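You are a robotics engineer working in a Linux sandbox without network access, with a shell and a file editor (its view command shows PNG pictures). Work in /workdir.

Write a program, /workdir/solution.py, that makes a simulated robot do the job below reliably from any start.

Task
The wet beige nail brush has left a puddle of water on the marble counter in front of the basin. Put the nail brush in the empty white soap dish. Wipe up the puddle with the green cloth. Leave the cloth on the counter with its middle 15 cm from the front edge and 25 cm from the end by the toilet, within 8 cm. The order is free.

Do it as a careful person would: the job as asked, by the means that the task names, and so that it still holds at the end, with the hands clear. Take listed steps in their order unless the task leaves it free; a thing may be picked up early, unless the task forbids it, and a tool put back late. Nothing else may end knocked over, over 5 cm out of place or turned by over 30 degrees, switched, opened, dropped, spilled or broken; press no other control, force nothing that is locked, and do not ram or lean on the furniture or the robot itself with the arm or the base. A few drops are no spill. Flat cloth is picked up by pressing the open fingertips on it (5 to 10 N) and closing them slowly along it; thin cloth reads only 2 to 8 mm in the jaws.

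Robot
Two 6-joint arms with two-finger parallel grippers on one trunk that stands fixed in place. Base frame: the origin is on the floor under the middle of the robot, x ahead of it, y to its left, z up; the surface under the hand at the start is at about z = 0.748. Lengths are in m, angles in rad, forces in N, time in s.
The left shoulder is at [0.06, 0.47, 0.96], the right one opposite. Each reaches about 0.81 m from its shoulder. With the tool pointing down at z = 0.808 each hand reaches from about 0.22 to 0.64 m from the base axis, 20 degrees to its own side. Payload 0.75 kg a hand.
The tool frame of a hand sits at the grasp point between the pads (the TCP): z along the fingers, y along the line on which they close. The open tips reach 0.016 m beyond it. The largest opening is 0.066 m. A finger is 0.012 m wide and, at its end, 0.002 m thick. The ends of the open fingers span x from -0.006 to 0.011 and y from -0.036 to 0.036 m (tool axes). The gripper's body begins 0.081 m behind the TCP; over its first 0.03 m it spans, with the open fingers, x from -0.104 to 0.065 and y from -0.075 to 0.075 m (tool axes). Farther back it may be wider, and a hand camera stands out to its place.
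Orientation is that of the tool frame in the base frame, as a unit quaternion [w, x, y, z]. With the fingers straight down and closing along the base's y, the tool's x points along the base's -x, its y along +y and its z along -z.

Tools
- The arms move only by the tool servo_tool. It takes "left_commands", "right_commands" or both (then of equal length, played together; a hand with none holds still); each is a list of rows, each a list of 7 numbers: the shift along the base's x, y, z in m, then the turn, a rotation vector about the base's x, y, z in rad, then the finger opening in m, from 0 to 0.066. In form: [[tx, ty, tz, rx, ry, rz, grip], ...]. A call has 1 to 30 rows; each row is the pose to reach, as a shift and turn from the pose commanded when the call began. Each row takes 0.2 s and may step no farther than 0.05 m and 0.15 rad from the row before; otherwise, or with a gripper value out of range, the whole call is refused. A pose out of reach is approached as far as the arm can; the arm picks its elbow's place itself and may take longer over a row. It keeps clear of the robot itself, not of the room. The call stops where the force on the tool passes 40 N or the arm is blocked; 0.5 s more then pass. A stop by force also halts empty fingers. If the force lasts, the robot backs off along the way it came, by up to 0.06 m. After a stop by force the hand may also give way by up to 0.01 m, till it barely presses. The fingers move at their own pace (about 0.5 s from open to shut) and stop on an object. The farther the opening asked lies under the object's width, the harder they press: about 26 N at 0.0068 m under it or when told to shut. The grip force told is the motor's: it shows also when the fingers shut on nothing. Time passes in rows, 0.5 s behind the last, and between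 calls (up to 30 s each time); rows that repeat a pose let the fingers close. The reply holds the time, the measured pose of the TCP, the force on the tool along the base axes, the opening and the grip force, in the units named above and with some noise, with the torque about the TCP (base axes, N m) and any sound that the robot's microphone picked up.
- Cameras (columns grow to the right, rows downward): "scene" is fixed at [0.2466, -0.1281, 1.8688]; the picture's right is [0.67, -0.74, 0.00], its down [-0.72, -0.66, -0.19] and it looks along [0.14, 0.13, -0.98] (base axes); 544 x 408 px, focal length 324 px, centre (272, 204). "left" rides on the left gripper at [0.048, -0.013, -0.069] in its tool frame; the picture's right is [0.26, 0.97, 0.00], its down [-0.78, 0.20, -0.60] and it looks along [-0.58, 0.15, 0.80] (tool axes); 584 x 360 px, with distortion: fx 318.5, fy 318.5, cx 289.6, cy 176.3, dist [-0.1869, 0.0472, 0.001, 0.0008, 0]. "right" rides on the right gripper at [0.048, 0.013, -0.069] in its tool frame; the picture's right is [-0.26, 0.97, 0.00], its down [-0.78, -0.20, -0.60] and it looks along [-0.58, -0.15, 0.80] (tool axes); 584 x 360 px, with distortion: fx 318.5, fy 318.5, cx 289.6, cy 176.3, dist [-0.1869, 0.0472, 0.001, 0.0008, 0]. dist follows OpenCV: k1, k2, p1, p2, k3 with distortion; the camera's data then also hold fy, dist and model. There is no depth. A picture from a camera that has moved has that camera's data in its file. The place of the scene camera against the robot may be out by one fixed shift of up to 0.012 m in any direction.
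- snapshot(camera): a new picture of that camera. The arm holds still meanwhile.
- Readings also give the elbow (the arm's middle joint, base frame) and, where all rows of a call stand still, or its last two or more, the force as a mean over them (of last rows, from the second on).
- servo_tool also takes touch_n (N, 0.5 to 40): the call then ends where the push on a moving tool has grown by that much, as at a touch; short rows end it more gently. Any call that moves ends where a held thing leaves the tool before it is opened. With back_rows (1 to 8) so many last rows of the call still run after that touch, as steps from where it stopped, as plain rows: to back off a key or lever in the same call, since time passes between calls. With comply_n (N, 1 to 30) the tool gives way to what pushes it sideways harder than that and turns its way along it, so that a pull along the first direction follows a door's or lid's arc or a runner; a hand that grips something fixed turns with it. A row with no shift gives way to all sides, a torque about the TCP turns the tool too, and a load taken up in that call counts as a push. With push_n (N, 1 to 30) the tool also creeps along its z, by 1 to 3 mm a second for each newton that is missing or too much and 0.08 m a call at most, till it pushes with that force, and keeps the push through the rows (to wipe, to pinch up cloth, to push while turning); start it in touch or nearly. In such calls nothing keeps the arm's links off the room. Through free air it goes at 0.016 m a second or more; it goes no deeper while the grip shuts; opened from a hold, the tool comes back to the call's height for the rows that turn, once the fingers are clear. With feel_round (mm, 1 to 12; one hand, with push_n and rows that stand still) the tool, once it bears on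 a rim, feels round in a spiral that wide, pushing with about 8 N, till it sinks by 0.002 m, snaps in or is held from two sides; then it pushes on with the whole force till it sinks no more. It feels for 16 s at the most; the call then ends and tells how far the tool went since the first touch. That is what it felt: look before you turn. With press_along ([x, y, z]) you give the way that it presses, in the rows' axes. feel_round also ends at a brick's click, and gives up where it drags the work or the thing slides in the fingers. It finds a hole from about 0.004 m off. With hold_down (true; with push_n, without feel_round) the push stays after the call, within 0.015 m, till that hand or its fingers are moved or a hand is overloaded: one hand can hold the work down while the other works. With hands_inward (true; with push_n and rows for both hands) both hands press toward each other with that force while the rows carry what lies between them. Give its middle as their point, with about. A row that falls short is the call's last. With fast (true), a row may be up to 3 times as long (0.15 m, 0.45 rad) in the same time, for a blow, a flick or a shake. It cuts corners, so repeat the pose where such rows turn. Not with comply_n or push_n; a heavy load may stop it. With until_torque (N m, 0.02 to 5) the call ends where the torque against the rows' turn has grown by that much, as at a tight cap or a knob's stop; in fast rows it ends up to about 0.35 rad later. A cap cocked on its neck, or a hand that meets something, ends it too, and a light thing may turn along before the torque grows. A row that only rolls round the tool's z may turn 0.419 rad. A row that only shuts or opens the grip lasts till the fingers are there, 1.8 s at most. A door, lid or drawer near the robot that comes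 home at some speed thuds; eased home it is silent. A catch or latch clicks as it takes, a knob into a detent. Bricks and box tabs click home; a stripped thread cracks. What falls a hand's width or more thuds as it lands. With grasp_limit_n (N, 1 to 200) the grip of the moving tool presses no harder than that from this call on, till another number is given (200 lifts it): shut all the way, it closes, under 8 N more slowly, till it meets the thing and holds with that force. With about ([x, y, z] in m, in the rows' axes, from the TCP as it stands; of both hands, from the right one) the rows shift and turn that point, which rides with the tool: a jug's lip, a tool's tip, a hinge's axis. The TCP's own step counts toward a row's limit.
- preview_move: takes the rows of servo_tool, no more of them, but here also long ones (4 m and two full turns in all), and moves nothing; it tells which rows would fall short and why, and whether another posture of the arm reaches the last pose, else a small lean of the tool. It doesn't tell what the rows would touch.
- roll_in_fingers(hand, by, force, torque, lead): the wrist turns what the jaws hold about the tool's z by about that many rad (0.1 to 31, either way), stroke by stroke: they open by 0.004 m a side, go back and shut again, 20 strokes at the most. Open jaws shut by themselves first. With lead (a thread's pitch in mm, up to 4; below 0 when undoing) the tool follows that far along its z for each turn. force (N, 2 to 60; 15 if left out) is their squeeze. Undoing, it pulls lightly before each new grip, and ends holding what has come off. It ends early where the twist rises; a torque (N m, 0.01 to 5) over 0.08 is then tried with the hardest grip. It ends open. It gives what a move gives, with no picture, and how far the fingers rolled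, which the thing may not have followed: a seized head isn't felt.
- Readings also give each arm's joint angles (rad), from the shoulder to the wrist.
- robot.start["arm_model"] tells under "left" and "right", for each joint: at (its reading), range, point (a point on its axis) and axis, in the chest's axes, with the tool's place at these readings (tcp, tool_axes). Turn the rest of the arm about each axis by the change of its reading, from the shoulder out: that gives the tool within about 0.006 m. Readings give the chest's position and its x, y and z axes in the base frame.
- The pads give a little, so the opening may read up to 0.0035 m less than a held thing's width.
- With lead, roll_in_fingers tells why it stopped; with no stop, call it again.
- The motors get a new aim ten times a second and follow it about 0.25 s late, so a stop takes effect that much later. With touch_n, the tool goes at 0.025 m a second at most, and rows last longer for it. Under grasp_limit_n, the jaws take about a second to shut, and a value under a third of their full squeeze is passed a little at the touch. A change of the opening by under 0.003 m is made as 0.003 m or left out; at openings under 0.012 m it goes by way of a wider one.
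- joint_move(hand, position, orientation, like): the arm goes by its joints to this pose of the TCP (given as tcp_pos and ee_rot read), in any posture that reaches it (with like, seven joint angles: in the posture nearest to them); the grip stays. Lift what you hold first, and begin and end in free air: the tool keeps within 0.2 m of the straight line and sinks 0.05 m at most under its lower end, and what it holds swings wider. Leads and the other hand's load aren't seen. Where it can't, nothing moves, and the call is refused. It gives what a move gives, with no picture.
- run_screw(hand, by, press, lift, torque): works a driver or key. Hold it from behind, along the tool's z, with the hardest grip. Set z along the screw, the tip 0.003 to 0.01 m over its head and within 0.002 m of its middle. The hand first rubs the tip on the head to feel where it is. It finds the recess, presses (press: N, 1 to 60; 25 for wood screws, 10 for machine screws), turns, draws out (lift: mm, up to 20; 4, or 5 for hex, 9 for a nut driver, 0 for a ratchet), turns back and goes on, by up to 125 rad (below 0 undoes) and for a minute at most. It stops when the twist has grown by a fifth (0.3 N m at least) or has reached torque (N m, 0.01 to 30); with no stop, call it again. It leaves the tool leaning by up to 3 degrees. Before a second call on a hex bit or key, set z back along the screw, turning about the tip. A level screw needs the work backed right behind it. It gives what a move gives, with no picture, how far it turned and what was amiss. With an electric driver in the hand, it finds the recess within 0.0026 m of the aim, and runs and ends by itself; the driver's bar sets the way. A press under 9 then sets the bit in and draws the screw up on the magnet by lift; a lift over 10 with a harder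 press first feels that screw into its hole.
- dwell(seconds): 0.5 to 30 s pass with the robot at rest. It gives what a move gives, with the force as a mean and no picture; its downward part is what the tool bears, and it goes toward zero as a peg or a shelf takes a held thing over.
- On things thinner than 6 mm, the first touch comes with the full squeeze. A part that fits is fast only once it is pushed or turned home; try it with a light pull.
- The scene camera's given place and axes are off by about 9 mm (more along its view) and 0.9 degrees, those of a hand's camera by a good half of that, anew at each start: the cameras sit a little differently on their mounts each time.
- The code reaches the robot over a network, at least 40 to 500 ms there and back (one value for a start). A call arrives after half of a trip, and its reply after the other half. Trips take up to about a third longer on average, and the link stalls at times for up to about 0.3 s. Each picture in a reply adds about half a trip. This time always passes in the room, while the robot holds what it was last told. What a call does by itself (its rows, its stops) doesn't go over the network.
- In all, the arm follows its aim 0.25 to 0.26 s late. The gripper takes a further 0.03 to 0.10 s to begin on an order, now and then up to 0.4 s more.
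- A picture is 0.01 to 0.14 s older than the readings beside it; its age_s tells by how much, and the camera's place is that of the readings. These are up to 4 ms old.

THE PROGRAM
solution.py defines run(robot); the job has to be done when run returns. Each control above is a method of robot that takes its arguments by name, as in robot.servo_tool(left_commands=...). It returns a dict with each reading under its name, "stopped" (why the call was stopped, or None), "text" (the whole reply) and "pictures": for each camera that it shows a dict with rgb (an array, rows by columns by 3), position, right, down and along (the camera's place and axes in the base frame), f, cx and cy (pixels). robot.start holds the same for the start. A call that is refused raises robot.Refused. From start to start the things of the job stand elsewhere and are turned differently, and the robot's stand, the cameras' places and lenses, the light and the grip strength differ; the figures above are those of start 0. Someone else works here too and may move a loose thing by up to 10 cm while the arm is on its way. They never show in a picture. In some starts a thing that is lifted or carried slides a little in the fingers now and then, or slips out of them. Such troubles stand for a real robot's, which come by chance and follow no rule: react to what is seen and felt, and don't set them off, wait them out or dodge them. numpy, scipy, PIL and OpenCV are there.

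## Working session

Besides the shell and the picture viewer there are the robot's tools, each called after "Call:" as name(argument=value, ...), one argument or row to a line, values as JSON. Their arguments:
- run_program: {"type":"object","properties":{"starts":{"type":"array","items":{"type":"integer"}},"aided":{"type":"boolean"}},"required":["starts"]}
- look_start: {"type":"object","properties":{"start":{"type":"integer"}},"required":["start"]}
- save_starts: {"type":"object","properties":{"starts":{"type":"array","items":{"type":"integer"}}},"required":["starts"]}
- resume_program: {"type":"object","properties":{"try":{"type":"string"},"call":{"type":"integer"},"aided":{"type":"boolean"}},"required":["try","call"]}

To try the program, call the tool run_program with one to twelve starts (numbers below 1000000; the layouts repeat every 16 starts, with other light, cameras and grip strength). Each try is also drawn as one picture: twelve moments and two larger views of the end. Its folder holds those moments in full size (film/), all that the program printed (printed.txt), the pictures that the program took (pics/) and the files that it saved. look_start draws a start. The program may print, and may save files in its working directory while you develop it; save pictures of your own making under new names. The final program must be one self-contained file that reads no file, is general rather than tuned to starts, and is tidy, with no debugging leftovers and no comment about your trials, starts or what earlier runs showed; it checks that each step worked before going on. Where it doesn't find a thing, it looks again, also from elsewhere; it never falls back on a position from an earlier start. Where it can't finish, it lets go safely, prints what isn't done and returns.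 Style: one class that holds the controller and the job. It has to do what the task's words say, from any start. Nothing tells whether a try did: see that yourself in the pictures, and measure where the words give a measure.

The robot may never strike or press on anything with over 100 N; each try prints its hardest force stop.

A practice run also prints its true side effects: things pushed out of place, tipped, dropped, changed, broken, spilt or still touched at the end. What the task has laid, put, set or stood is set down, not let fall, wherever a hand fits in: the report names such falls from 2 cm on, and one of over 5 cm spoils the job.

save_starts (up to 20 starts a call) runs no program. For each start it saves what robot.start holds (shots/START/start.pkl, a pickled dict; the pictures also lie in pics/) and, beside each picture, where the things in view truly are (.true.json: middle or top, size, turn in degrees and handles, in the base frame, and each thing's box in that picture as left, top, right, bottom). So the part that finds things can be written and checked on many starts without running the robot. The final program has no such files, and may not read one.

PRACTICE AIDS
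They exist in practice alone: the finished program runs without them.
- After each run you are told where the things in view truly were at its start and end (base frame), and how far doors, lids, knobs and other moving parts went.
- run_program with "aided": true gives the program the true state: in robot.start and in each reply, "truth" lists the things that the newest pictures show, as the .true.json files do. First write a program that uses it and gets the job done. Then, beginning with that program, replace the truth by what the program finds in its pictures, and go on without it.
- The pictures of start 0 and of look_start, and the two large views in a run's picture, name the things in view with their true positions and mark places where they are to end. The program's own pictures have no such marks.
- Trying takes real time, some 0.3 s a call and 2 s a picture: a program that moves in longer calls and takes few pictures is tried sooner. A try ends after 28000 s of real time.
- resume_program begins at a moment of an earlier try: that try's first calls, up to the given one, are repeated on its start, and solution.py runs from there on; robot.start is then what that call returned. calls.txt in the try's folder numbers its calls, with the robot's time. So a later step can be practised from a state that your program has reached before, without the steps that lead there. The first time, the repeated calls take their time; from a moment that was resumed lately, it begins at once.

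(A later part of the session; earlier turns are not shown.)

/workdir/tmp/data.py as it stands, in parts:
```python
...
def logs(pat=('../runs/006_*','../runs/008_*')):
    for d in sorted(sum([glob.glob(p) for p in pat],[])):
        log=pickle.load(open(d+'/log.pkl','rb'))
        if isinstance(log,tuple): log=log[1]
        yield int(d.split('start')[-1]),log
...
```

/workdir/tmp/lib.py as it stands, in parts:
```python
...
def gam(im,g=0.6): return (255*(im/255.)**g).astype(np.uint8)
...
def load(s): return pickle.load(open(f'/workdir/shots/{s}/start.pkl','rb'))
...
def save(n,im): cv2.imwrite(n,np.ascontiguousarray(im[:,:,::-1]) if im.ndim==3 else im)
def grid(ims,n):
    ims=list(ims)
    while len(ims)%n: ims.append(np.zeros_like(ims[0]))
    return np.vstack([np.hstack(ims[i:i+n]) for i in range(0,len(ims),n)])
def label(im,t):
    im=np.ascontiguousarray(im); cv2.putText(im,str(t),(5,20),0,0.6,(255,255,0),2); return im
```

```bash
cd /workdir; cut -c1-215 runs/010_start32/out.txt | sed 's/, /,/g'
```

```text
  1   2.8 l n10 d[-0.091,0.373,0.043] -> [0.3,0.5162,1.0047] [0,0,0] F[12.0,3.0,1.0] gap 0.0661    [move<travel<park] 2s
  2   6.1 r n13 d[-0.018,-0.485,-0.054] -> [0.2963,-0.6356,1.0021] [0,0,1] F[-9.0,7.0,-5.0] gap 0.0661    [move<travel<park] 2s
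  3 snap scene #0 [_look2<search<find_brush_and_dish] [('nail ',[0.248,-0.259,0.765],-167.0,0),('green',[0.688,0.322,0.76],None,None),('soap ',[0.382,-0.428,0.76],-174.0,0),('top v',[0.497,-0.633
      soap dish [0.397,-0.426] 5 shown 0.77 sight 1.00
  4 snap scene #1 [_look2<search<find_brush_and_dish] [('nail ',[0.248,-0.259,0.765],-167.0,0),('green',[0.688,0.322,0.76],None,None),('soap ',[0.382,-0.428,0.76],-174.0,0),('top v',[0.497,-0.633
      nail brush [0.262,-0.258] 15 shown 0.55 sight 1.00
      lies_in -> 0.0
  5   9.6 r n10 d[-0.082,0.364,-0.114] -> [0.2162,-0.2816,0.8928] [15,0,0] F[-7.0,-9.0,-1.0] gap 0.0661    [move<travel<take_brush] 2s
  6 snap right #2 [_look2<take_brush<stow_brush] [('nail ',[0.248,-0.259,0.765],-167.0,0),('green',[0.688,0.322,0.76],None,None),('soap ',[0.382,-0.428,0.76],-174.0,0)]
      nail brush [0.248,-0.255] 18 shown 0.82 sight 1.00
  7  11.7 r n5  d[0.032,0.027,-0.075] -> [0.2453,-0.2555,0.8168] [19,0,0] F[-8.0,-8.0,3.0] gap 0.0661    [move<travel<take_brush] 1s
  8 snap right #3 [_look2<take_brush<stow_brush] [('nail ',[0.248,-0.259,0.765],-167.0,0),('green',[0.688,0.322,0.76],None,None),('soap ',[0.382,-0.428,0.76],-174.0,0)]
      nail brush [0.248,-0.256] 18 shown 0.69 sight 0.81
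  9  14.2 r n5  d[0.0,0.0,-0.039] -> [0.2476,-0.2527,0.7892] [19,0,0] F[5.0,5.0,-10.0] gap 0.0661  stopped in row 5 (right hand): the force on the tool changed by as much as was asked; the commanded pose now
 10 snap right #4 [_look2<take_brush<stow_brush] [('nail ',[0.248,-0.259,0.765],-167.0,0),('green',[0.688,0.322,0.76],None,None),('soap ',[0.382,-0.428,0.76],-174.0,0)]
      nail brush [0.247,-0.256] 18 shown 0.69 sight 0.81
 11  16.1 r n2  d[0.0,0.0,-0.011] -> [0.2477,-0.2524,0.7868] [18,0,0] F[1.0,1.0,-4.0] gap 0.0661  stopped in row 2 (right hand): the force on the tool changed by as much as was asked; the commanded pose now 
 12 snap right #5 [_look2<take_brush<stow_brush] [('nail ',[0.248,-0.259,0.765],-167.0,0),('green',[0.688,0.322,0.76],None,None),('soap ',[0.382,-0.428,0.76],-174.0,0)]
      nail brush [0.246,-0.256] 18 shown 0.68 sight 0.81
 13  17.7 r n2  d[0.0,0.0,-0.009] -> [0.2483,-0.2512,0.7862] [18,0,0] F[1.0,1.0,-3.0] gap 0.0661  stopped in row 2 (right hand): the force on the tool changed by as much as was asked; the commanded pose now 
 14 snap right #6 [_look2<take_brush<stow_brush] [('nail ',[0.248,-0.259,0.765],-167.0,0),('green',[0.688,0.322,0.76],None,None),('soap ',[0.382,-0.428,0.76],-174.0,0)]
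      nail brush [0.246,-0.256] 18 shown 0.68 sight 0.81
 15  19.4 r n2  d[0.0,0.0,-0.008] -> [0.248,-0.2516,0.785] [18,0,0] F[0.0,0.0,-4.0] gap 0.0661  stopped in row 2 (right hand): the force on the tool changed by as much as was asked; the commanded pose now l 
 16 snap right #7 [_look2<take_brush<stow_brush] [('nail ',[0.248,-0.259,0.765],-167.0,0),('green',[0.688,0.322,0.76],None,None),('soap ',[0.382,-0.428,0.76],-174.0,0)]
      nail brush [0.248,-0.254] 18 shown 0.70 sight 0.83
 17  21.0 r n1  d[0.0,0.0,-0.007] -> [0.2481,-0.2516,0.7843] [18,0,0] F[-1.0,0.0,-2.0] gap 0.0661  stopped in row 1 (right hand): the force on the tool changed by as much as was asked; the commanded pose now
 18 snap right #8 [_look2<take_brush<stow_brush] [('nail ',[0.248,-0.259,0.765],-167.0,0),('green',[0.688,0.322,0.76],None,None),('soap ',[0.382,-0.428,0.76],-174.0,0)]
      nail brush [0.248,-0.254] 18 shown 0.70 sight 0.83
 19  22.6 r n1  d[0.0,0.0,-0.006] -> [0.2485,-0.2513,0.7831] [18,0,0] F[1.0,2.0,-4.0] gap 0.0661  stopped in row 1 (right hand): the force on the tool changed by as much as was asked; the commanded pose now 
 20 snap right #9 [_look2<take_brush<stow_brush] [('nail ',[0.248,-0.259,0.765],-167.0,0),('green',[0.688,0.322,0.76],None,None),('soap ',[0.382,-0.428,0.76],-174.0,0)]
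      nail brush [0.248,-0.254] 18 shown 0.70 sight 0.83
 21  24.3 r n1  d[0.0,0.0,-0.005] -> [0.2487,-0.251,0.7829] [18,0,0] F[1.0,0.0,-2.0] gap 0.0661  stopped in row 1 (right hand): the force on the tool changed by as much as was asked; the commanded pose now l
 22 snap right #10 [_look2<take_brush<stow_brush] [('nail ',[0.248,-0.259,0.765],-167.0,0),('green',[0.688,0.322,0.76],None,None),('soap ',[0.382,-0.428,0.76],-174.0,0)]
      nail brush [0.248,-0.254] 18 shown 0.69 sight 0.83
 23  25.8 r n1  d[0.0,0.0,-0.005] -> [0.2493,-0.2504,0.7829] [18,0,0] F[3.0,4.0,-2.0] gap 0.0661  stopped in row 1 (right hand): the force on the tool changed by as much as was asked; the commanded pose now 
 24 snap right #11 [_look2<take_brush<stow_brush] [('nail ',[0.248,-0.259,0.765],-167.0,0),('green',[0.688,0.322,0.76],None,None),('soap ',[0.382,-0.428,0.76],-174.0,0)]
      nail brush [0.248,-0.254] 18 shown 0.67 sight 0.81
 25  27.5 r n1  d[0.0,0.0,-0.005] -> [0.2477,-0.252,0.7812] [18,0,0] F[-2.0,-2.0,-1.0] gap 0.0661  stopped in row 1 (right hand): the force on the tool changed by as much as was asked; the commanded pose now
 26 snap right #12 [_look2<take_brush<stow_brush] [('nail ',[0.248,-0.259,0.765],-167.0,0),('green',[0.688,0.322,0.76],None,None),('soap ',[0.382,-0.428,0.76],-174.0,0)]
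      nail brush [0.248,-0.254] 18 shown 0.70 sight 0.83
 27  29.5 r n1  d[0.0,0.0,0.0] -> [0.2476,-0.2521,0.7812] [18,0,0] F[4.0,4.0,1.0] gap 0.0350 inhand [-2.0,-3.0,-16.0] tilt 0   [set_grip<lift_brush<take_brush] 1s
 28  30.8 r n3  d[0.0,0.0,0.044] -> [0.2438,-0.2564,0.8163] [18,0,0] F[-1.0,-3.0,-10.0] gap 0.0350 inhand [-3.0,-3.0,-16.0] tilt 1   [move<rise<lift_brush] 1s
 29  31.7 r n1  d[0.004,0.004,0.009] -> [0.2485,-0.2509,0.826] [18,0,0] F[-2.0,-2.0,-11.0] gap 0.0361 inhand [-3.0,-2.0,-56.0] tilt 5   [move<rise<lift_brush] 1s
 30 snap right #13 [_look2<side_view<put_in_dish] [('nail ',[0.246,-0.254,0.769],-141.0,5),('green',[0.688,0.322,0.76],None,None),('soap ',[0.382,-0.428,0.76],-174.0,0)]
 31  33.2 r n5  d[0.089,-0.075,-0.001] -> [0.2524,-0.2528,0.8271] [18,0,0] F[3.0,3.0,0.0] gap 0.0000  stopped in row 1 (right hand): the held thing left the tool; the commanded pose is now the measured one  
 32  34.3 r n1  d[0.0,0.0,0.0] -> [0.2523,-0.2529,0.8271] [18,0,0] F[2.0,3.0,-0.0] gap 0.0400 inhand [-7.0,-3.0,-62.0] tilt 0   [set_grip<let_go<stow_brush] 1s
 33  35.6 r n3  d[0.0,0.0,0.04] -> [0.2492,-0.2554,0.8587] [18,0,0] F[-1.0,-3.0,-10.0] gap 0.0400 inhand [-3.0,-2.0,-94.0] tilt 0   [move<rise<let_go] 1s
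 34  36.6 r n1  d[0.003,0.003,0.008] -> [0.2512,-0.2525,0.8671] [17,0,0] F[-0.0,-3.0,-10.0] gap 0.0400 inhand [-6.0,-4.0,-102.0] tilt 0   [move<rise<let_go] 1s
 35  37.7 r n1  d[0.0,0.0,0.0] -> [0.2513,-0.2516,0.8682] [18,0,0] F[2.0,2.0,-7.0] gap 0.0661    [set_grip<let_go<stow_brush] 1s
 36  39.6 r n6  d[0.099,-0.19,0.02] -> [0.3504,-0.4362,0.8966] [18,1,1] F[-13.0,-0.0,-3.0] gap 0.0661    [move<travel<look_at] 1s
 37 snap right #14 [_look2<look_at<brush_seen_in_dish] [('nail ',[0.247,-0.258,0.765],-148.0,0),('green',[0.688,0.322,0.76],None,None),('soap ',[0.382,-0.428,0.76],-174.0,0),('top v',[0.497,-0.63
      soap dish [0.383,-0.431] 11 shown 0.76 sight 0.81
      nail brush [0.447,-0.413] -76 shown 0.18 sight 1.00
 38  42.0 r n6  d[-0.05,-0.204,0.103] -> [0.3018,-0.6385,0.9975] [0,0,0] F[-10.0,9.0,-6.0] gap 0.0661    [move<travel<park] 1s
 39 snap scene #15 [_look2<search<find_brush_and_dish] [('nail ',[0.247,-0.258,0.765],-148.0,0),('green',[0.688,0.322,0.76],None,None),('soap ',[0.382,-0.428,0.76],-174.0,0),('top v',[0.497,-0.63
      soap dish [0.396,-0.426] 5 shown 0.77 sight 1.00
 40 snap scene #16 [_look2<search<find_brush_and_dish] [('nail ',[0.247,-0.258,0.765],-148.0,0),('green',[0.688,0.322,0.76],None,None),('soap ',[0.382,-0.428,0.76],-174.0,0),('top v',[0.497,-0.63
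      nail brush [0.258,-0.257] 36 shown 0.49 sight 1.00
      lies_in -> 0.0
 41  45.4 r n10 d[-0.084,0.352,-0.11] -> [0.2184,-0.2958,0.8906] [35,0,0] F[-7.0,-9.0,-1.0] gap 0.0661    [move<travel<take_brush] 2s
 42 snap right #17 [_look2<take_brush<stow_brush] [('nail ',[0.247,-0.258,0.765],-148.0,0),('green',[0.688,0.322,0.76],None,None),('soap ',[0.382,-0.428,0.76],-174.0,0)]
      nail brush [0.246,-0.255] 36 shown 0.81 sight 1.00
 43  47.5 r n5  d[0.028,0.041,-0.073] -> [0.2453,-0.2548,0.8184] [37,0,0] F[-8.0,-8.0,4.0] gap 0.0661    [move<travel<take_brush] 1s
 44 snap right #18 [_look2<take_brush<stow_brush] [('nail ',[0.247,-0.258,0.765],-148.0,0),('green',[0.688,0.322,0.76],None,None),('soap ',[0.382,-0.428,0.76],-174.0,0)]
      nail brush [0.247,-0.255] 36 shown 0.68 sight 0.81
 45  50.0 r n6  d[0.0,0.0,-0.04] -> [0.2494,-0.25,0.7911] [37,0,0] F[5.0,6.0,-8.0] gap 0.0661  stopped in row 6 (right hand): the force on the tool changed by as much as was asked; the commanded pose now l  
 46 snap right #19 [_look2<take_brush<stow_brush] [('nail ',[0.247,-0.258,0.765],-148.0,0),('green',[0.688,0.322,0.76],None,None),('soap ',[0.382,-0.428,0.76],-174.0,0)]
      nail brush [0.246,-0.255] 38 shown 0.69 sight 0.81
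 47  51.8 r n2  d[0.0,0.0,-0.013] -> [0.2497,-0.2496,0.7872] [37,0,0] F[2.0,3.0,-7.0] gap 0.0661  stopped in row 2 (right hand): the force on the tool changed by as much as was asked; the commanded pose now 
 48 snap right #20 [_look2<take_brush<stow_brush] [('nail ',[0.247,-0.258,0.765],-148.0,0),('green',[0.688,0.322,0.76],None,None),('soap ',[0.382,-0.428,0.76],-174.0,0)]
      nail brush [0.246,-0.255] 38 shown 0.70 sight 0.81
 49  53.4 r n2  d[0.0,0.0,-0.009] -> [0.2501,-0.2491,0.7866] [37,0,0] F[1.0,0.0,-3.0] gap 0.0661  stopped in row 2 (right hand): the force on the tool changed by as much as was asked; the commanded pose now 
 50 snap right #21 [_look2<take_brush<stow_brush] [('nail ',[0.247,-0.258,0.765],-148.0,0),('green',[0.688,0.322,0.76],None,None),('soap ',[0.382,-0.428,0.76],-174.0,0)]
      nail brush [0.246,-0.255] 38 shown 0.67 sight 0.78
 51  55.0 r n2  d[0.0,0.0,-0.009] -> [0.2501,-0.2495,0.7839] [37,0,0] F[3.0,3.0,-6.0] gap 0.0661  stopped in row 2 (right hand): the force on the tool changed by as much as was asked; the commanded pose now 
 52 snap right #22 [_look2<take_brush<stow_brush] [('nail ',[0.247,-0.258,0.765],-148.0,0),('green',[0.688,0.322,0.76],None,None),('soap ',[0.382,-0.428,0.76],-174.0,0)]
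      nail brush [0.246,-0.255] 38 shown 0.69 sight 0.81
 53  56.5 r n1  d[0.0,0.0,-0.006] -> [0.2511,-0.2484,0.7838] [37,1,0] F[3.0,4.0,3.0] gap 0.0661    [move<take_brush<stow_brush] 1s
 54 snap right #23 [_look2<take_brush<stow_brush] [('nail ',[0.247,-0.258,0.765],-148.0,0),('green',[0.688,0.322,0.76],None,None),('soap ',[0.382,-0.428,0.76],-174.0,0)]
      nail brush [0.246,-0.255] 35 shown 0.66 sight 0.78
 55  57.8 r n1  d[0.0,0.0,-0.006] -> [0.252,-0.2468,0.779] [36,1,0] F[4.0,3.0,7.0] gap 0.0661    [move<take_brush<stow_brush] 1s
 56 snap right #24 [_look2<take_brush<stow_brush] [('nail ',[0.247,-0.258,0.765],-148.0,0),('green',[0.688,0.322,0.76],None,None),('soap ',[0.382,-0.428,0.76],-174.0,0)]
      nail brush [0.245,-0.256] 38 shown 0.60 sight 0.69
 57  59.8 r n1  d[0.0,0.0,0.0] -> [0.2517,-0.2471,0.7786] [37,1,0] F[1.0,-0.0,8.0] gap 0.0350 inhand [-11.0,-3.0,-14.0] tilt 1   [set_grip<lift_brush<take_brush] 2s
 58  61.1 r n3  d[0.0,0.0,0.046] -> [0.2452,-0.2542,0.8134] [36,0,0] F[-1.0,-3.0,-11.0] gap 0.0350 inhand [-10.0,-2.0,-13.0] tilt 2   [move<rise<lift_brush] 2s
 59  62.3 r n1  d[0.006,0.007,0.012] -> [0.2512,-0.2478,0.826] [37,1,0] F[-2.0,-0.0,-11.0] gap 0.0350 inhand [-11.0,-2.0,-14.0] tilt 0   [move<rise<lift_brush] 1s
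 60 snap right #25 [_look2<side_view<put_in_dish] [('nail ',[0.244,-0.256,0.813],-148.0,0),('green',[0.688,0.322,0.76],None,None),('soap ',[0.382,-0.428,0.76],-174.0,0)]
 61  64.3 r n5  d[0.095,-0.077,-0.001] -> [0.3475,-0.3202,0.8338] [6,4,0] F[-11.0,-6.0,1.0] gap 0.0350 inhand [-9.0,-2.0,-15.0] tilt 3   [move<carry<put_in_dish] 2s
 62  65.2 r n1  d[-0.001,-0.005,-0.009] -> [0.348,-0.3252,0.8251] [5,2,0] F[-10.0,-4.0,1.0] gap 0.0350 inhand [-9.0,-1.0,-14.0] tilt 1   [move<carry<put_in_dish] 1s
 63 snap right #26 [_look2<put_in_dish<stow_brush] [('nail ',[0.339,-0.327,0.811],180.0,1),('green',[0.688,0.322,0.76],None,None),('soap ',[0.382,-0.428,0.76],-174.0,0),('top v',[0.497,-0.633,0.
      soap dish [0.393,-0.426] 11 shown 0.34 sight 0.36
 64  67.2 r n5  d[0.056,-0.099,-0.0] -> [0.4015,-0.4198,0.8231] [10,2,0] F[-14.0,-0.0,2.0] gap 0.0350 inhand [-9.0,0.0,-15.0] tilt 2   [move<carry<put_in_dish] 2s
 65  68.3 r n2  d[0.002,-0.004,-0.012] -> [0.4035,-0.425,0.8133] [10,2,0] F[-12.0,-1.0,3.0] gap 0.0350 inhand [-9.0,1.0,-14.0] tilt 2   [move<put_in_dish<stow_brush] 1s
 66 snap right #27 [_look2<put_in_dish<stow_brush] [('nail ',[0.395,-0.426,0.799],-175.0,2),('green',[0.688,0.322,0.76],None,None),('soap ',[0.382,-0.428,0.76],-174.0,0),('top v',[0.497,-0.633,0
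      soap dish [0.395,-0.429] 14 shown 0.15 sight 0.17
 67  70.3 r n10 d[0.0,0.0,-0.046] -> [0.405,-0.425,0.7983] [10,2,0] F[-3.0,0.0,-5.0] gap 0.0350 inhand [-8.0,1.0,-15.0] tilt 7 stopped in row 5 (right hand): the force on the tool changed by as much as was
 68  71.5 r n7  d[0.0,0.0,-0.031] -> [0.4056,-0.4246,0.7984] [11,2,0] F[-3.0,1.0,-1.0] gap 0.0350 inhand [-8.0,0.0,-14.0] tilt 8 stopped in row 2 (right hand): the force on the tool changed by as much as w
 69  72.6 r n1  d[0.0,0.0,0.0] -> [0.4069,-0.4252,0.7983] [10,2,0] F[0.0,-0.0,2.0] gap 0.0529    [set_grip<let_go<stow_brush] 1s
 70  73.9 r n3  d[0.0,0.0,0.04] -> [0.4018,-0.4258,0.8282] [10,1,0] F[-3.0,0.0,-11.0] gap 0.0529    [move<rise<let_go] 1s
 71  74.8 r n1  d[0.005,0.001,0.01] -> [0.4071,-0.425,0.8379] [10,2,0] F[-1.0,1.0,-9.0] gap 0.0529    [move<rise<let_go] 1s
 72  75.9 r n1  d[0.0,0.0,0.0] -> [0.4081,-0.4255,0.8392] [10,2,0] F[-2.0,-0.0,-10.0] gap 0.0661    [set_grip<let_go<stow_brush] 1s
 73  76.8 r n1  d[0.0,0.0,0.019] -> [0.4083,-0.4257,0.8566] [10,2,0] F[-2.0,-1.0,-10.0] gap 0.0661    [move<rise<travel] 1s
 74  77.9 r n2  d[-0.064,-0.009,0.031] -> [0.3526,-0.4329,0.8957] [10,1,0] F[13.0,1.0,-4.0] gap 0.0661    [move<travel<look_at] 1s
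 75 snap right #28 [_look2<look_at<brush_seen_in_dish] [('nail ',[0.397,-0.426,0.78],-175.0,12),('green',[0.688,0.322,0.76],None,None),('soap ',[0.382,-0.428,0.76],-174.0,0),('top v',[0.497,-0.63
      soap dish [0.382,-0.431] 10 shown 0.65 sight 0.78
      nail brush [0.393,-0.428] 8 shown 0.78 sight 1.00
      lies_in -> 1.0
DONE
```

```bash
cd /workdir; cat > tmp/show.sh <<'E'
#!/bin/bash
# compact view of a log
sed -E "s/, /,/g; s/_look2<//; s/stopped in row ([0-9]+) \([a-z]+ hand\): (.{30})[^[]*/STOP\1 \2 /; s/\('(top v|tap |white|pop-u|blue )[^)]*\),?//g; s/ +/ /g" "$1/out.txt" | cut -c1-${2:-175}
E
chmod +x tmp/show.sh; tmp/show.sh runs/010_start46 | sed -E "s/\('green[^)]*\),?//" | grep -v "take_brush<stow_brush\] \[" | head -110
```

```text
 1 1.9 l n5 d[-0.047,0.185,0.005] -> [0.302,0.5195,1.0007] [0,0,0] F[14.0,3.0,2.0] gap 0.0660 [move<travel<park] 1s
 2 6.2 r n17 d[0.011,-0.645,0.005] -> [0.2952,-0.6374,1.0092] [0,0,1] F[-8.0,5.0,-4.0] gap 0.0660 [move<travel<park] 2s
 3 snap scene #0 [search<find_brush_and_dish] [('nail ',[0.346,0.073,0.765],-129.0,0),('soap ',[0.424,-0.157,0.76],-155.0,0),]
 soap dish [0.425,-0.155] 25 shown 0.88 sight 1.00
 4 snap scene #1 [search<find_brush_and_dish] [('nail ',[0.346,0.073,0.765],-129.0,0),('soap ',[0.424,-0.157,0.76],-155.0,0),]
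 nail brush [0.347,0.079] 53 shown 0.57 sight 1.00
 lies_in -> 0.0
 5 11.5 r n17 d[0.006,0.656,-0.137] -> [0.3047,0.0109,0.8689] [52,14,0] F[-8.0,-15.0,-1.0] gap 0.0660 [move<travel<take_brush] 3s
 nail brush [0.341,0.066] 51 shown 0.72 sight 1.00
 7 13.9 r n5 d[0.036,0.055,-0.051] -> [0.3383,0.068,0.8153] [51,11,0] F[-12.0,-23.0,1.0] gap 0.0660 [move<travel<take_brush] 1s
 nail brush [0.369,0.156] 54 shown 0.69 sight 0.97
 9 15.9 r n3 d[0.0,0.0,0.043] -> [0.338,0.065,0.8322] [51,9,0] F[-1.0,-2.0,-8.0] gap 0.0660 [move<rise<travel] 1s
 10 17.1 r n2 d[0.0,0.003,0.026] -> [0.3409,0.0692,0.8623] [51,11,0] F[13.0,26.0,-2.0] gap 0.0660 [move<rise<travel] 1s
 11 21.7 r n19 d[-0.041,-0.709,0.138] -> [0.2992,-0.6318,1.0288] [0,2,1] F[-8.0,6.0,-6.0] gap 0.0660 [move<travel<park] 3s
 12 snap scene #4 [search<find_brush_and_dish] [('nail ',[0.367,0.153,0.765],-127.0,0),('soap ',[0.424,-0.157,0.76],-155.0,0)]
 soap dish [0.425,-0.155] 25 shown 0.87 sight 1.00
 13 snap scene #5 [search<find_brush_and_dish] [('nail ',[0.367,0.153,0.765],-127.0,0),('soap ',[0.424,-0.157,0.76],-155.0,0)]
 nail brush [0.366,0.161] 53 shown 0.59 sight 1.00
 lies_in -> 0.0
 14 25.9 l n11 d[0.037,-0.399,-0.112] -> [0.3364,0.1245,0.8884] [53,1,1] F[-11.0,14.0,-2.0] gap 0.0660 [move<travel<take_brush] 2s
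 nail brush [0.364,0.162] 55 shown 0.80 sight 1.00
 16 28.2 l n5 d[0.028,0.038,-0.07] -> [0.3646,0.1563,0.8232] [55,0,0] F[2.0,-4.0,5.0] gap 0.0660 [move<travel<take_brush] 1s
 17 29.3 l n1 d[-0.001,0.006,-0.005] -> [0.3643,0.1618,0.8171] [55,0,0] F[2.0,-4.0,6.0] gap 0.0660 [move<travel<take_brush] 1s
 nail brush [0.368,0.159] 56 shown 0.67 sight 0.81
 19 32.2 l n5 d[0.0,0.0,-0.039] -> [0.3646,0.1624,0.7775] [55,0,0] F[4.0,-4.0,6.0] gap 0.0660 [move<take_brush<stow_brush] 2s
 nail brush [0.369,0.159] 55 shown 0.69 sight 0.83
 21 34.5 l n1 d[0.0,0.0,0.0] -> [0.3642,0.1627,0.7765] [55,0,0] F[-1.0,1.0,7.0] gap 0.0352 inhand [-6.0,-1.0,-11.0] tilt 0 [set_grip<lift_brush<take_brush] 2s
 22 35.9 l n3 d[0.0,0.0,0.048] -> [0.3559,0.1708,0.805] [55,0,2] F[-2.0,3.0,-11.0] gap 0.0352 inhand [-6.0,-0.0,-12.0] tilt 3 [move<rise<lift_brush] 2s
 23 37.1 l n2 d[0.008,-0.008,0.02] -> [0.3646,0.162,0.8243] [55,0,0] F[-3.0,2.0,-10.0] gap 0.0352 inhand [-6.0,-2.0,-11.0] tilt 0 [move<rise<lift_brush] 1s
 24 39.4 l n7 d[-0.094,-0.142,0.001] -> [0.2785,0.0191,0.8403] [0,-1,-2] F[-9.0,19.0,0.0] gap 0.0352 inhand [-5.0,-8.0,-10.0] tilt 2 [move<carry<lay_brush] 2s
 25 40.4 l n1 d[-0.008,0.001,-0.015] -> [0.2714,0.0156,0.8295] [0,0,0] F[2.0,-2.0,4.0] gap 0.0352 inhand [-4.0,-8.0,-11.0] tilt 2 [move<carry<lay_brush] 1s
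 26 43.9 l n15 d[0.0,0.0,-0.073] -> [0.2712,0.0155,0.7753] [0,0,0] F[2.0,-5.0,0.0] gap 0.0352 inhand [-4.0,-9.0,-10.0] tilt 1 STOP13 the force on the tool changed [move<lower_
 27 45.5 l n1 d[0.0,0.0,0.0] -> [0.2713,0.0153,0.7752] [0,0,0] F[3.0,-8.0,0.0] gap 0.0532 [set_grip<let_go<stow_brush] 1s
 28 47.0 l n3 d[0.0,0.0,0.04] -> [0.2679,0.0215,0.7995] [0,0,0] F[-2.0,3.0,-9.0] gap 0.0532 [move<rise<let_go] 1s
 29 48.2 l n1 d[0.003,-0.006,0.016] -> [0.2722,0.0134,0.8146] [0,0,0] F[2.0,-4.0,-8.0] gap 0.0532 [move<rise<let_go] 1s
 30 49.8 l n1 d[0.0,0.0,0.0] -> [0.2731,0.013,0.8153] [0,0,0] F[4.0,-8.0,1.0] gap 0.0660 [set_grip<let_go<stow_brush] 1s
 31 51.2 l n3 d[0.0,0.0,0.043] -> [0.2731,0.0122,0.8569] [0,0,0] F[-2.0,3.0,-9.0] gap 0.0660 [move<rise<travel] 1s
 32 54.9 l n14 d[0.027,0.508,0.143] -> [0.3001,0.5123,1.024] [0,0,-3] F[-10.0,-3.0,-9.0] gap 0.0660 [move<travel<park] 3s
 33 55.9 l n1 d[-0.0,0.008,-0.024] -> [0.3025,0.5221,1.0073] [0,0,0] F[1.0,2.0,8.0] gap 0.0660 [move<travel<park] 1s
 34 snap scene #9 [search<find_brush_and_dish] [('nail ',[0.267,0.007,0.765],176.0,0),('soap ',[0.424,-0.157,0.76],-155.0,0)]
 soap dish [0.424,-0.155] 27 shown 0.86 sight 1.00
 35 snap scene #10 [search<find_brush_and_dish] [('nail ',[0.267,0.007,0.765],176.0,0),('soap ',[0.424,-0.157,0.76],-155.0,0)]
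 nail brush [0.266,0.009] -3 shown 0.54 sight 1.00
 lies_in -> 0.0
 36 61.2 r n17 d[-0.084,0.647,-0.142] -> [0.2153,0.0071,0.8849] [-2,0,-1] F[-6.0,-17.0,-1.0] gap 0.0660 [move<travel<take_brush] 3s
 nail brush [0.264,0.008] -4 shown 0.85 sight 1.00
 38 63.6 r n5 d[0.049,0.001,-0.067] -> [0.2624,0.0084,0.8196] [-4,0,0] F[-5.0,-11.0,4.0] gap 0.0660 [move<travel<take_brush] 2s
 nail brush [0.267,0.007] -3 shown 0.69 sight 0.83
 40 66.2 r n6 d[0.0,0.0,-0.042] -> [0.2634,0.0106,0.7981] [-4,0,0] F[-1.0,-0.0,-3.0] gap 0.0660 STOP5 the force on the tool changed [move<take_brush<stow_brush] 2s
 nail brush [0.266,0.007] -3 shown 0.71 sight 0.86
 42 68.1 r n3 d[0.0,0.0,-0.02] -> [0.264,0.0115,0.7983] [-4,0,0] F[1.0,2.0,-0.0] gap 0.0660 STOP2 the force on the tool changed [move<take_brush<stow_brush] 1s
 nail brush [0.266,0.007] -3 shown 0.70 sight 0.86
 44 69.9 r n3 d[0.0,0.0,-0.02] -> [0.2643,0.0126,0.7983] [-4,0,0] F[2.0,4.0,-0.0] gap 0.0660 STOP2 the force on the tool changed [move<take_brush<stow_brush] 1s
 nail brush [0.266,0.008] -3 shown 0.71 sight 0.86
 46 72.1 r n3 d[0.0,0.0,-0.02] -> [0.265,0.014,0.7873] [-4,0,1] F[2.0,4.0,5.0] gap 0.0660 [move<take_brush<stow_brush] 2s
 nail brush [0.267,0.008] -4 shown 0.67 sight 0.83
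 48 74.1 r n2 d[0.0,0.0,-0.009] -> [0.2647,0.0138,0.7779] [-4,0,1] F[3.0,7.0,-4.0] gap 0.0660 STOP2 the force on the tool changed [move<take_brush<stow_brush] 1s
 nail brush [0.266,0.007] -4 shown 0.62 sight 0.78
 50 76.1 r n1 d[0.0,0.0,0.0] -> [0.2641,0.0125,0.7787] [-4,0,0] F[-2.0,-7.0,-0.0] gap 0.0351 inhand [3.0,-0.0,-13.0] tilt 1 [set_grip<lift_brush<take_brush] 1s
 51 77.5 r n3 d[0.0,0.0,0.046] -> [0.263,0.01,0.8112] [-4,0,0] F[-1.0,-2.0,-8.0] gap 0.0351 inhand [2.0,-1.0,-13.0] tilt 2 [move<rise<lift_brush] 1s
 52 78.5 r n1 d[0.001,0.003,0.014] -> [0.264,0.0122,0.8259] [-4,0,0] F[-1.0,-1.0,-9.0] gap 0.0351 inhand [2.0,-1.0,-13.0] tilt 1 [move<rise<lift_brush] 1s
 53 snap right #18 [side_view<put_in_dish] [('nail ',[0.266,0.012,0.814],175.0,1),('soap ',[0.424,-0.157,0.76],-155.0,0)]
 54 81.6 r n9 d[0.058,-0.208,-0.001] -> [0.3222,-0.1898,0.8399] [26,0,2] F[10.0,11.0,-4.0] gap 0.0351 inhand [2.0,1.0,-13.0] tilt 2 [move<carry<put_in_dish] 2s
 55 82.7 r n1 d[-0.0,-0.006,-0.015] -> [0.3236,-0.1964,0.832] [26,0,0] F[7.0,6.0,0.0] gap 0.0351 inhand [3.0,0.0,-13.0] tilt 1 [move<carry<put_in_dish] 1s
 56 snap right #19 [put_in_dish<stow_brush] [('nail ',[0.326,-0.195,0.819],-154.0,1),('soap ',[0.424,-0.157,0.76],-155.0,0)]
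 soap dish [0.526,-0.083] -21 shown 0.24 sight 0.42
 57 snap right #20 [side_view<put_in_dish] [('nail ',[0.326,-0.195,0.819],-154.0,1),('soap ',[0.424,-0.157,0.76],-155.0,0)]
 58 86.2 r n9 d[0.1,0.074,-0.007] -> [0.4223,-0.1222,0.8247] [-20,23,0] F[-9.0,-13.0,1.0] gap 0.0351 inhand [9.0,-2.0,-12.0] tilt 24 [move<carry<put_in_dish] 2s
 59 snap right #21 [put_in_dish<stow_brush] [('nail ',[0.43,-0.126,0.813],158.0,24),('soap ',[0.424,-0.157,0.76],-155.0,0),]
 soap dish [0.423,-0.155] 25 shown 0.34 sight 0.36
 60 snap right #22 [side_view<put_in_dish] [('nail ',[0.43,-0.126,0.814],158.0,24),('soap ',[0.424,-0.157,0.76],-155.0,0),]
 61 89.8 r n9 d[-0.101,0.026,0.0] -> [0.321,-0.0986,0.817] [24,-1,0] F[-6.0,-7.0,-4.0] gap 0.0351 inhand [2.0,-0.0,-13.0] tilt 2 [move<carry<put_in_dish] 2s
 62 90.8 r n1 d[-0.0,0.003,0.008] -> [0.3197,-0.0972,0.818] [25,-1,0] F[3.0,4.0,-9.0] gap 0.0351 inhand [2.0,-1.0,-13.0] tilt 2 [move<carry<put_in_dish] 1s
 63 snap right #23 [put_in_dish<stow_brush] [('nail ',[0.322,-0.097,0.806],-155.0,2),('soap ',[0.424,-0.157,0.76],-155.0,0)]
 soap dish [0.422,-0.158] 23 shown 0.37 sight 0.39
 64 93.1 r n5 d[0.1,-0.062,0.007] -> [0.4204,-0.1534,0.841] [24,1,1] F[-14.0,-11.0,0.0] gap 0.0351 inhand [3.0,-1.0,-13.0] tilt 1 [move<carry<put_in_dish] 2s
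 65 94.1 r n1 d[-0.001,-0.006,-0.016] -> [0.4205,-0.1575,0.8287] [24,0,0] F[0.0,0.0,4.0] gap 0.0351 inhand [2.0,-1.0,-13.0] tilt 0 [move<carry<put_in_dish] 1s
 66 95.3 r n2 d[-0.001,-0.001,-0.017] -> [0.4213,-0.1593,0.8118] [24,0,0] F[2.0,3.0,6.0] gap 0.0351 inhand [3.0,-1.0,-13.0] tilt 1 [move<put_in_dish<stow_brush] 1s
 67 snap right #24 [put_in_dish<stow_brush] [('nail ',[0.424,-0.159,0.799],-156.0,1),('soap ',[0.424,-0.157,0.76],-155.0,0),]
 soap dish [0.429,-0.158] 23 shown 0.21 sight 0.22
 68 98.1 r n9 d[0.0,0.0,-0.044] -> [0.4224,-0.1592,0.7874] [24,0,0] F[-2.0,-1.0,-3.0] gap 0.0351 inhand [2.0,-1.0,-12.0] tilt 0 STOP7 the force on the tool changed [move<lower
 69 99.3 r n1 d[0.0,0.0,0.0] -> [0.4217,-0.1603,0.7876] [24,0,0] F[-8.0,-6.0,-1.0] gap 0.0531 [set_grip<let_go<stow_brush] 1s
 70 100.7 r n3 d[0.0,0.0,0.04] -> [0.419,-0.1622,0.8133] [24,-1,0] F[-2.0,-1.0,-8.0] gap 0.0531 [move<rise<let_go] 1s
 71 101.7 r n1 d[0.003,0.002,0.014] -> [0.4219,-0.1598,0.8285] [24,0,0] F[-1.0,0.0,-9.0] gap 0.0531 [move<rise<let_go] 1s
 72 102.9 r n1 d[0.0,0.0,0.0] -> [0.4226,-0.1598,0.8301] [24,0,0] F[0.0,1.0,-8.0] gap 0.0660 [set_grip<let_go<stow_brush] 1s
 73 104.2 r n2 d[0.0,0.0,0.028] -> [0.4233,-0.1591,0.8558] [24,0,0] F[-2.0,0.0,-8.0] gap 0.0660 [move<rise<travel] 1s
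 74 105.4 r n2 d[-0.046,-0.019,0.032] -> [0.3821,-0.1766,0.8949] [24,0,0] F[12.0,12.0,-1.0] gap 0.0660 [move<travel<look_at] 1s
 75 snap right #25 [look_at<brush_seen_in_dish] [('nail ',[0.425,-0.159,0.774],-156.0,0),('soap ',[0.424,-0.157,0.76],-155.0,0)]
 soap dish [0.423,-0.159] 23 shown 0.87 sight 1.00
 nail brush [0.423,-0.162] 22 shown 0.92 sight 1.00
 lies_in -> 1.0
DONE
```

```bash
cd /workdir/tmp; cat > mv.py <<'E'
# montage of logged looks: mv.py FILTER RUN...   (FILTER: substring of the caller chain, or comma list of indices)
from lib import *
import sys
ims=[]
for d in sys.argv[2:]:
    for i,(c,p,last,T,who) in enumerate(pickle.load(open(d+'/log.pkl','rb'))):
        f=sys.argv[1]
        if (str(i) in f.split(',')) if f[0].isdigit() else any(who.replace('_look2<','').startswith(g) for g in f.split(',')):
            im=gam(p['rgb'],0.7).copy()
            cs,_=cv2.findContours(p['free'],cv2.RETR_LIST,cv2.CHAIN_APPROX_SIMPLE); cv2.drawContours(im,cs,-1,(255,0,0),1)
            ims.append(label(cv2.resize(im,(438,270)),d.split('start')[-1]+' #%d'%i))
save('v.png',grid(ims,4))
E
python mv.py put_in_dish ../runs/010_*; ./show.sh ../runs/010_start41 | grep -E "shown|inhand" | cut -c1-120; ./show.sh ../runs/010_start45 | grep -E "shown|inhand" | cut -c1-120
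```

```text
 soap dish [0.442,-0.348] 63 shown 0.89 sight 1.00
 nail brush [0.241,-0.367] -44 shown 0.62 sight 1.00
 nail brush [0.24,-0.372] -44 shown 0.85 sight 1.00
 nail brush [0.237,-0.372] -43 shown 0.70 sight 0.81
 nail brush [0.237,-0.37] -44 shown 0.67 sight 0.75
 11 17.1 r n1 d[0.0,0.0,0.0] -> [0.2476,-0.3749,0.7777] [-44,0,0] F[-0.0,-0.0,4.0] gap 0.0350 inhand [-10.0,-1.0,-13.0] 
 12 18.5 r n3 d[0.0,0.0,0.047] -> [0.2422,-0.3775,0.818] [-44,0,-1] F[-2.0,1.0,-10.0] gap 0.0350 inhand [-12.0,-1.0,-12.
 13 19.5 r n1 d[0.005,0.003,0.007] -> [0.2463,-0.3753,0.8248] [-44,0,0] F[1.0,1.0,-9.0] gap 0.0350 inhand [-11.0,-1.0,-1
 15 23.6 r n14 d[0.101,0.057,0.0] -> [0.3501,-0.3181,0.8288] [62,0,1] F[-8.0,-6.0,0.0] gap 0.0348 inhand [-12.0,1.0,-15.
 soap dish [0.441,-0.356] 63 shown 0.47 sight 0.53
 17 25.6 r n4 d[0.096,-0.028,-0.004] -> [0.4444,-0.3437,0.8226] [63,0,0] F[-12.0,-3.0,0.0] gap 0.0348 inhand [-12.0,0.0,
 18 26.8 r n2 d[0.002,-0.002,-0.012] -> [0.4497,-0.3455,0.8135] [63,0,0] F[2.0,1.0,5.0] gap 0.0348 inhand [-11.0,-0.0,-1
 19 27.8 r n1 d[-0.004,-0.001,-0.003] -> [0.4466,-0.3466,0.8107] [63,0,0] F[3.0,1.0,4.0] gap 0.0348 inhand [-12.0,0.0,-1
 soap dish [0.44,-0.358] 63 shown 0.19 sight 0.22
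 21 30.2 r n9 d[0.0,0.0,-0.044] -> [0.446,-0.3464,0.7927] [63,0,0] F[2.0,2.0,-3.0] gap 0.0348 inhand [-12.0,-0.0,-16.0] 
 22 31.7 r n6 d[0.0,0.0,-0.026] -> [0.4469,-0.3462,0.7926] [63,0,0] F[0.0,-0.0,-2.0] gap 0.0348 inhand [-12.0,-1.0,-16.0
 soap dish [0.44,-0.361] 63 shown 0.77 sight 0.94
 nail brush [0.444,-0.363] 64 shown 0.91 sight 1.00
 soap dish [0.271,-0.423] 35 shown 0.79 sight 1.00
 nail brush [0.228,-0.15] -55 shown 0.51 sight 1.00
 nail brush [0.242,-0.169] -52 shown 0.67 sight 1.00
 nail brush [0.321,-0.202] -47 shown 0.38 sight 0.47
 nail brush [0.324,-0.2] -49 shown 0.82 sight 1.00
 nail brush [0.322,-0.2] -49 shown 0.72 sight 0.86
 nail brush [0.321,-0.199] -49 shown 0.74 sight 0.92
 18 25.5 r n1 d[0.0,0.0,0.0] -> [0.3226,-0.1997,0.7785] [129,0,0] F[3.0,3.0,10.0] gap 0.0351 inhand [4.0,-1.0,-13.0] til
 19 26.9 r n3 d[0.0,0.0,0.046] -> [0.3161,-0.2063,0.8068] [129,0,2] F[-1.0,-1.0,-10.0] gap 0.0351 inhand [4.0,-1.0,-14.0
 20 28.0 r n2 d[0.007,0.007,0.018] -> [0.3225,-0.1991,0.8243] [129,0,0] F[0.0,-1.0,-10.0] gap 0.0351 inhand [3.0,-1.0,-1
 22 31.5 r n12 d[0.027,-0.265,0.001] -> [0.3508,-0.4549,0.8335] [36,-1,-1] F[4.0,2.0,-9.0] gap 0.0351 inhand [1.0,-1.0,-
 23 32.5 r n1 d[-0.001,-0.009,-0.009] -> [0.3547,-0.4653,0.8324] [35,0,-1] F[6.0,0.0,2.0] gap 0.0351 inhand [1.0,-1.0,-1
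 24 33.4 r n1 d[-0.005,0.001,-0.007] -> [0.3519,-0.4646,0.8285] [35,0,0] F[3.0,1.0,6.0] gap 0.0351 inhand [2.0,-1.0,-14.
 soap dish [0.274,-0.431] 36 shown 0.41 sight 0.42
 26 35.4 r n4 d[-0.079,0.033,-0.004] -> [0.2684,-0.433,0.818] [35,-1,0] F[12.0,1.0,-8.0] gap 0.0351 inhand [2.0,-0.0,-14
 27 36.4 r n1 d[0.004,0.001,-0.006] -> [0.2748,-0.4309,0.8171] [36,0,0] F[5.0,-0.0,3.0] gap 0.0351 inhand [1.0,0.0,-14.0
 28 37.4 r n1 d[-0.002,-0.001,-0.006] -> [0.2743,-0.4312,0.813] [36,0,0] F[1.0,2.0,8.0] gap 0.0351 inhand [2.0,-0.0,-14.
 soap dish [0.267,-0.436] 36 shown 0.16 sight 0.17
 30 40.0 r n10 d[0.0,0.0,-0.045] -> [0.2747,-0.4319,0.7873] [36,1,0] F[-0.0,0.0,-6.0] gap 0.0351 inhand [2.0,1.0,-12.0] 
 soap dish [0.274,-0.433] 31 shown 0.77 sight 0.97
 nail brush [0.272,-0.432] 36 shown 0.91 sight 1.00
```

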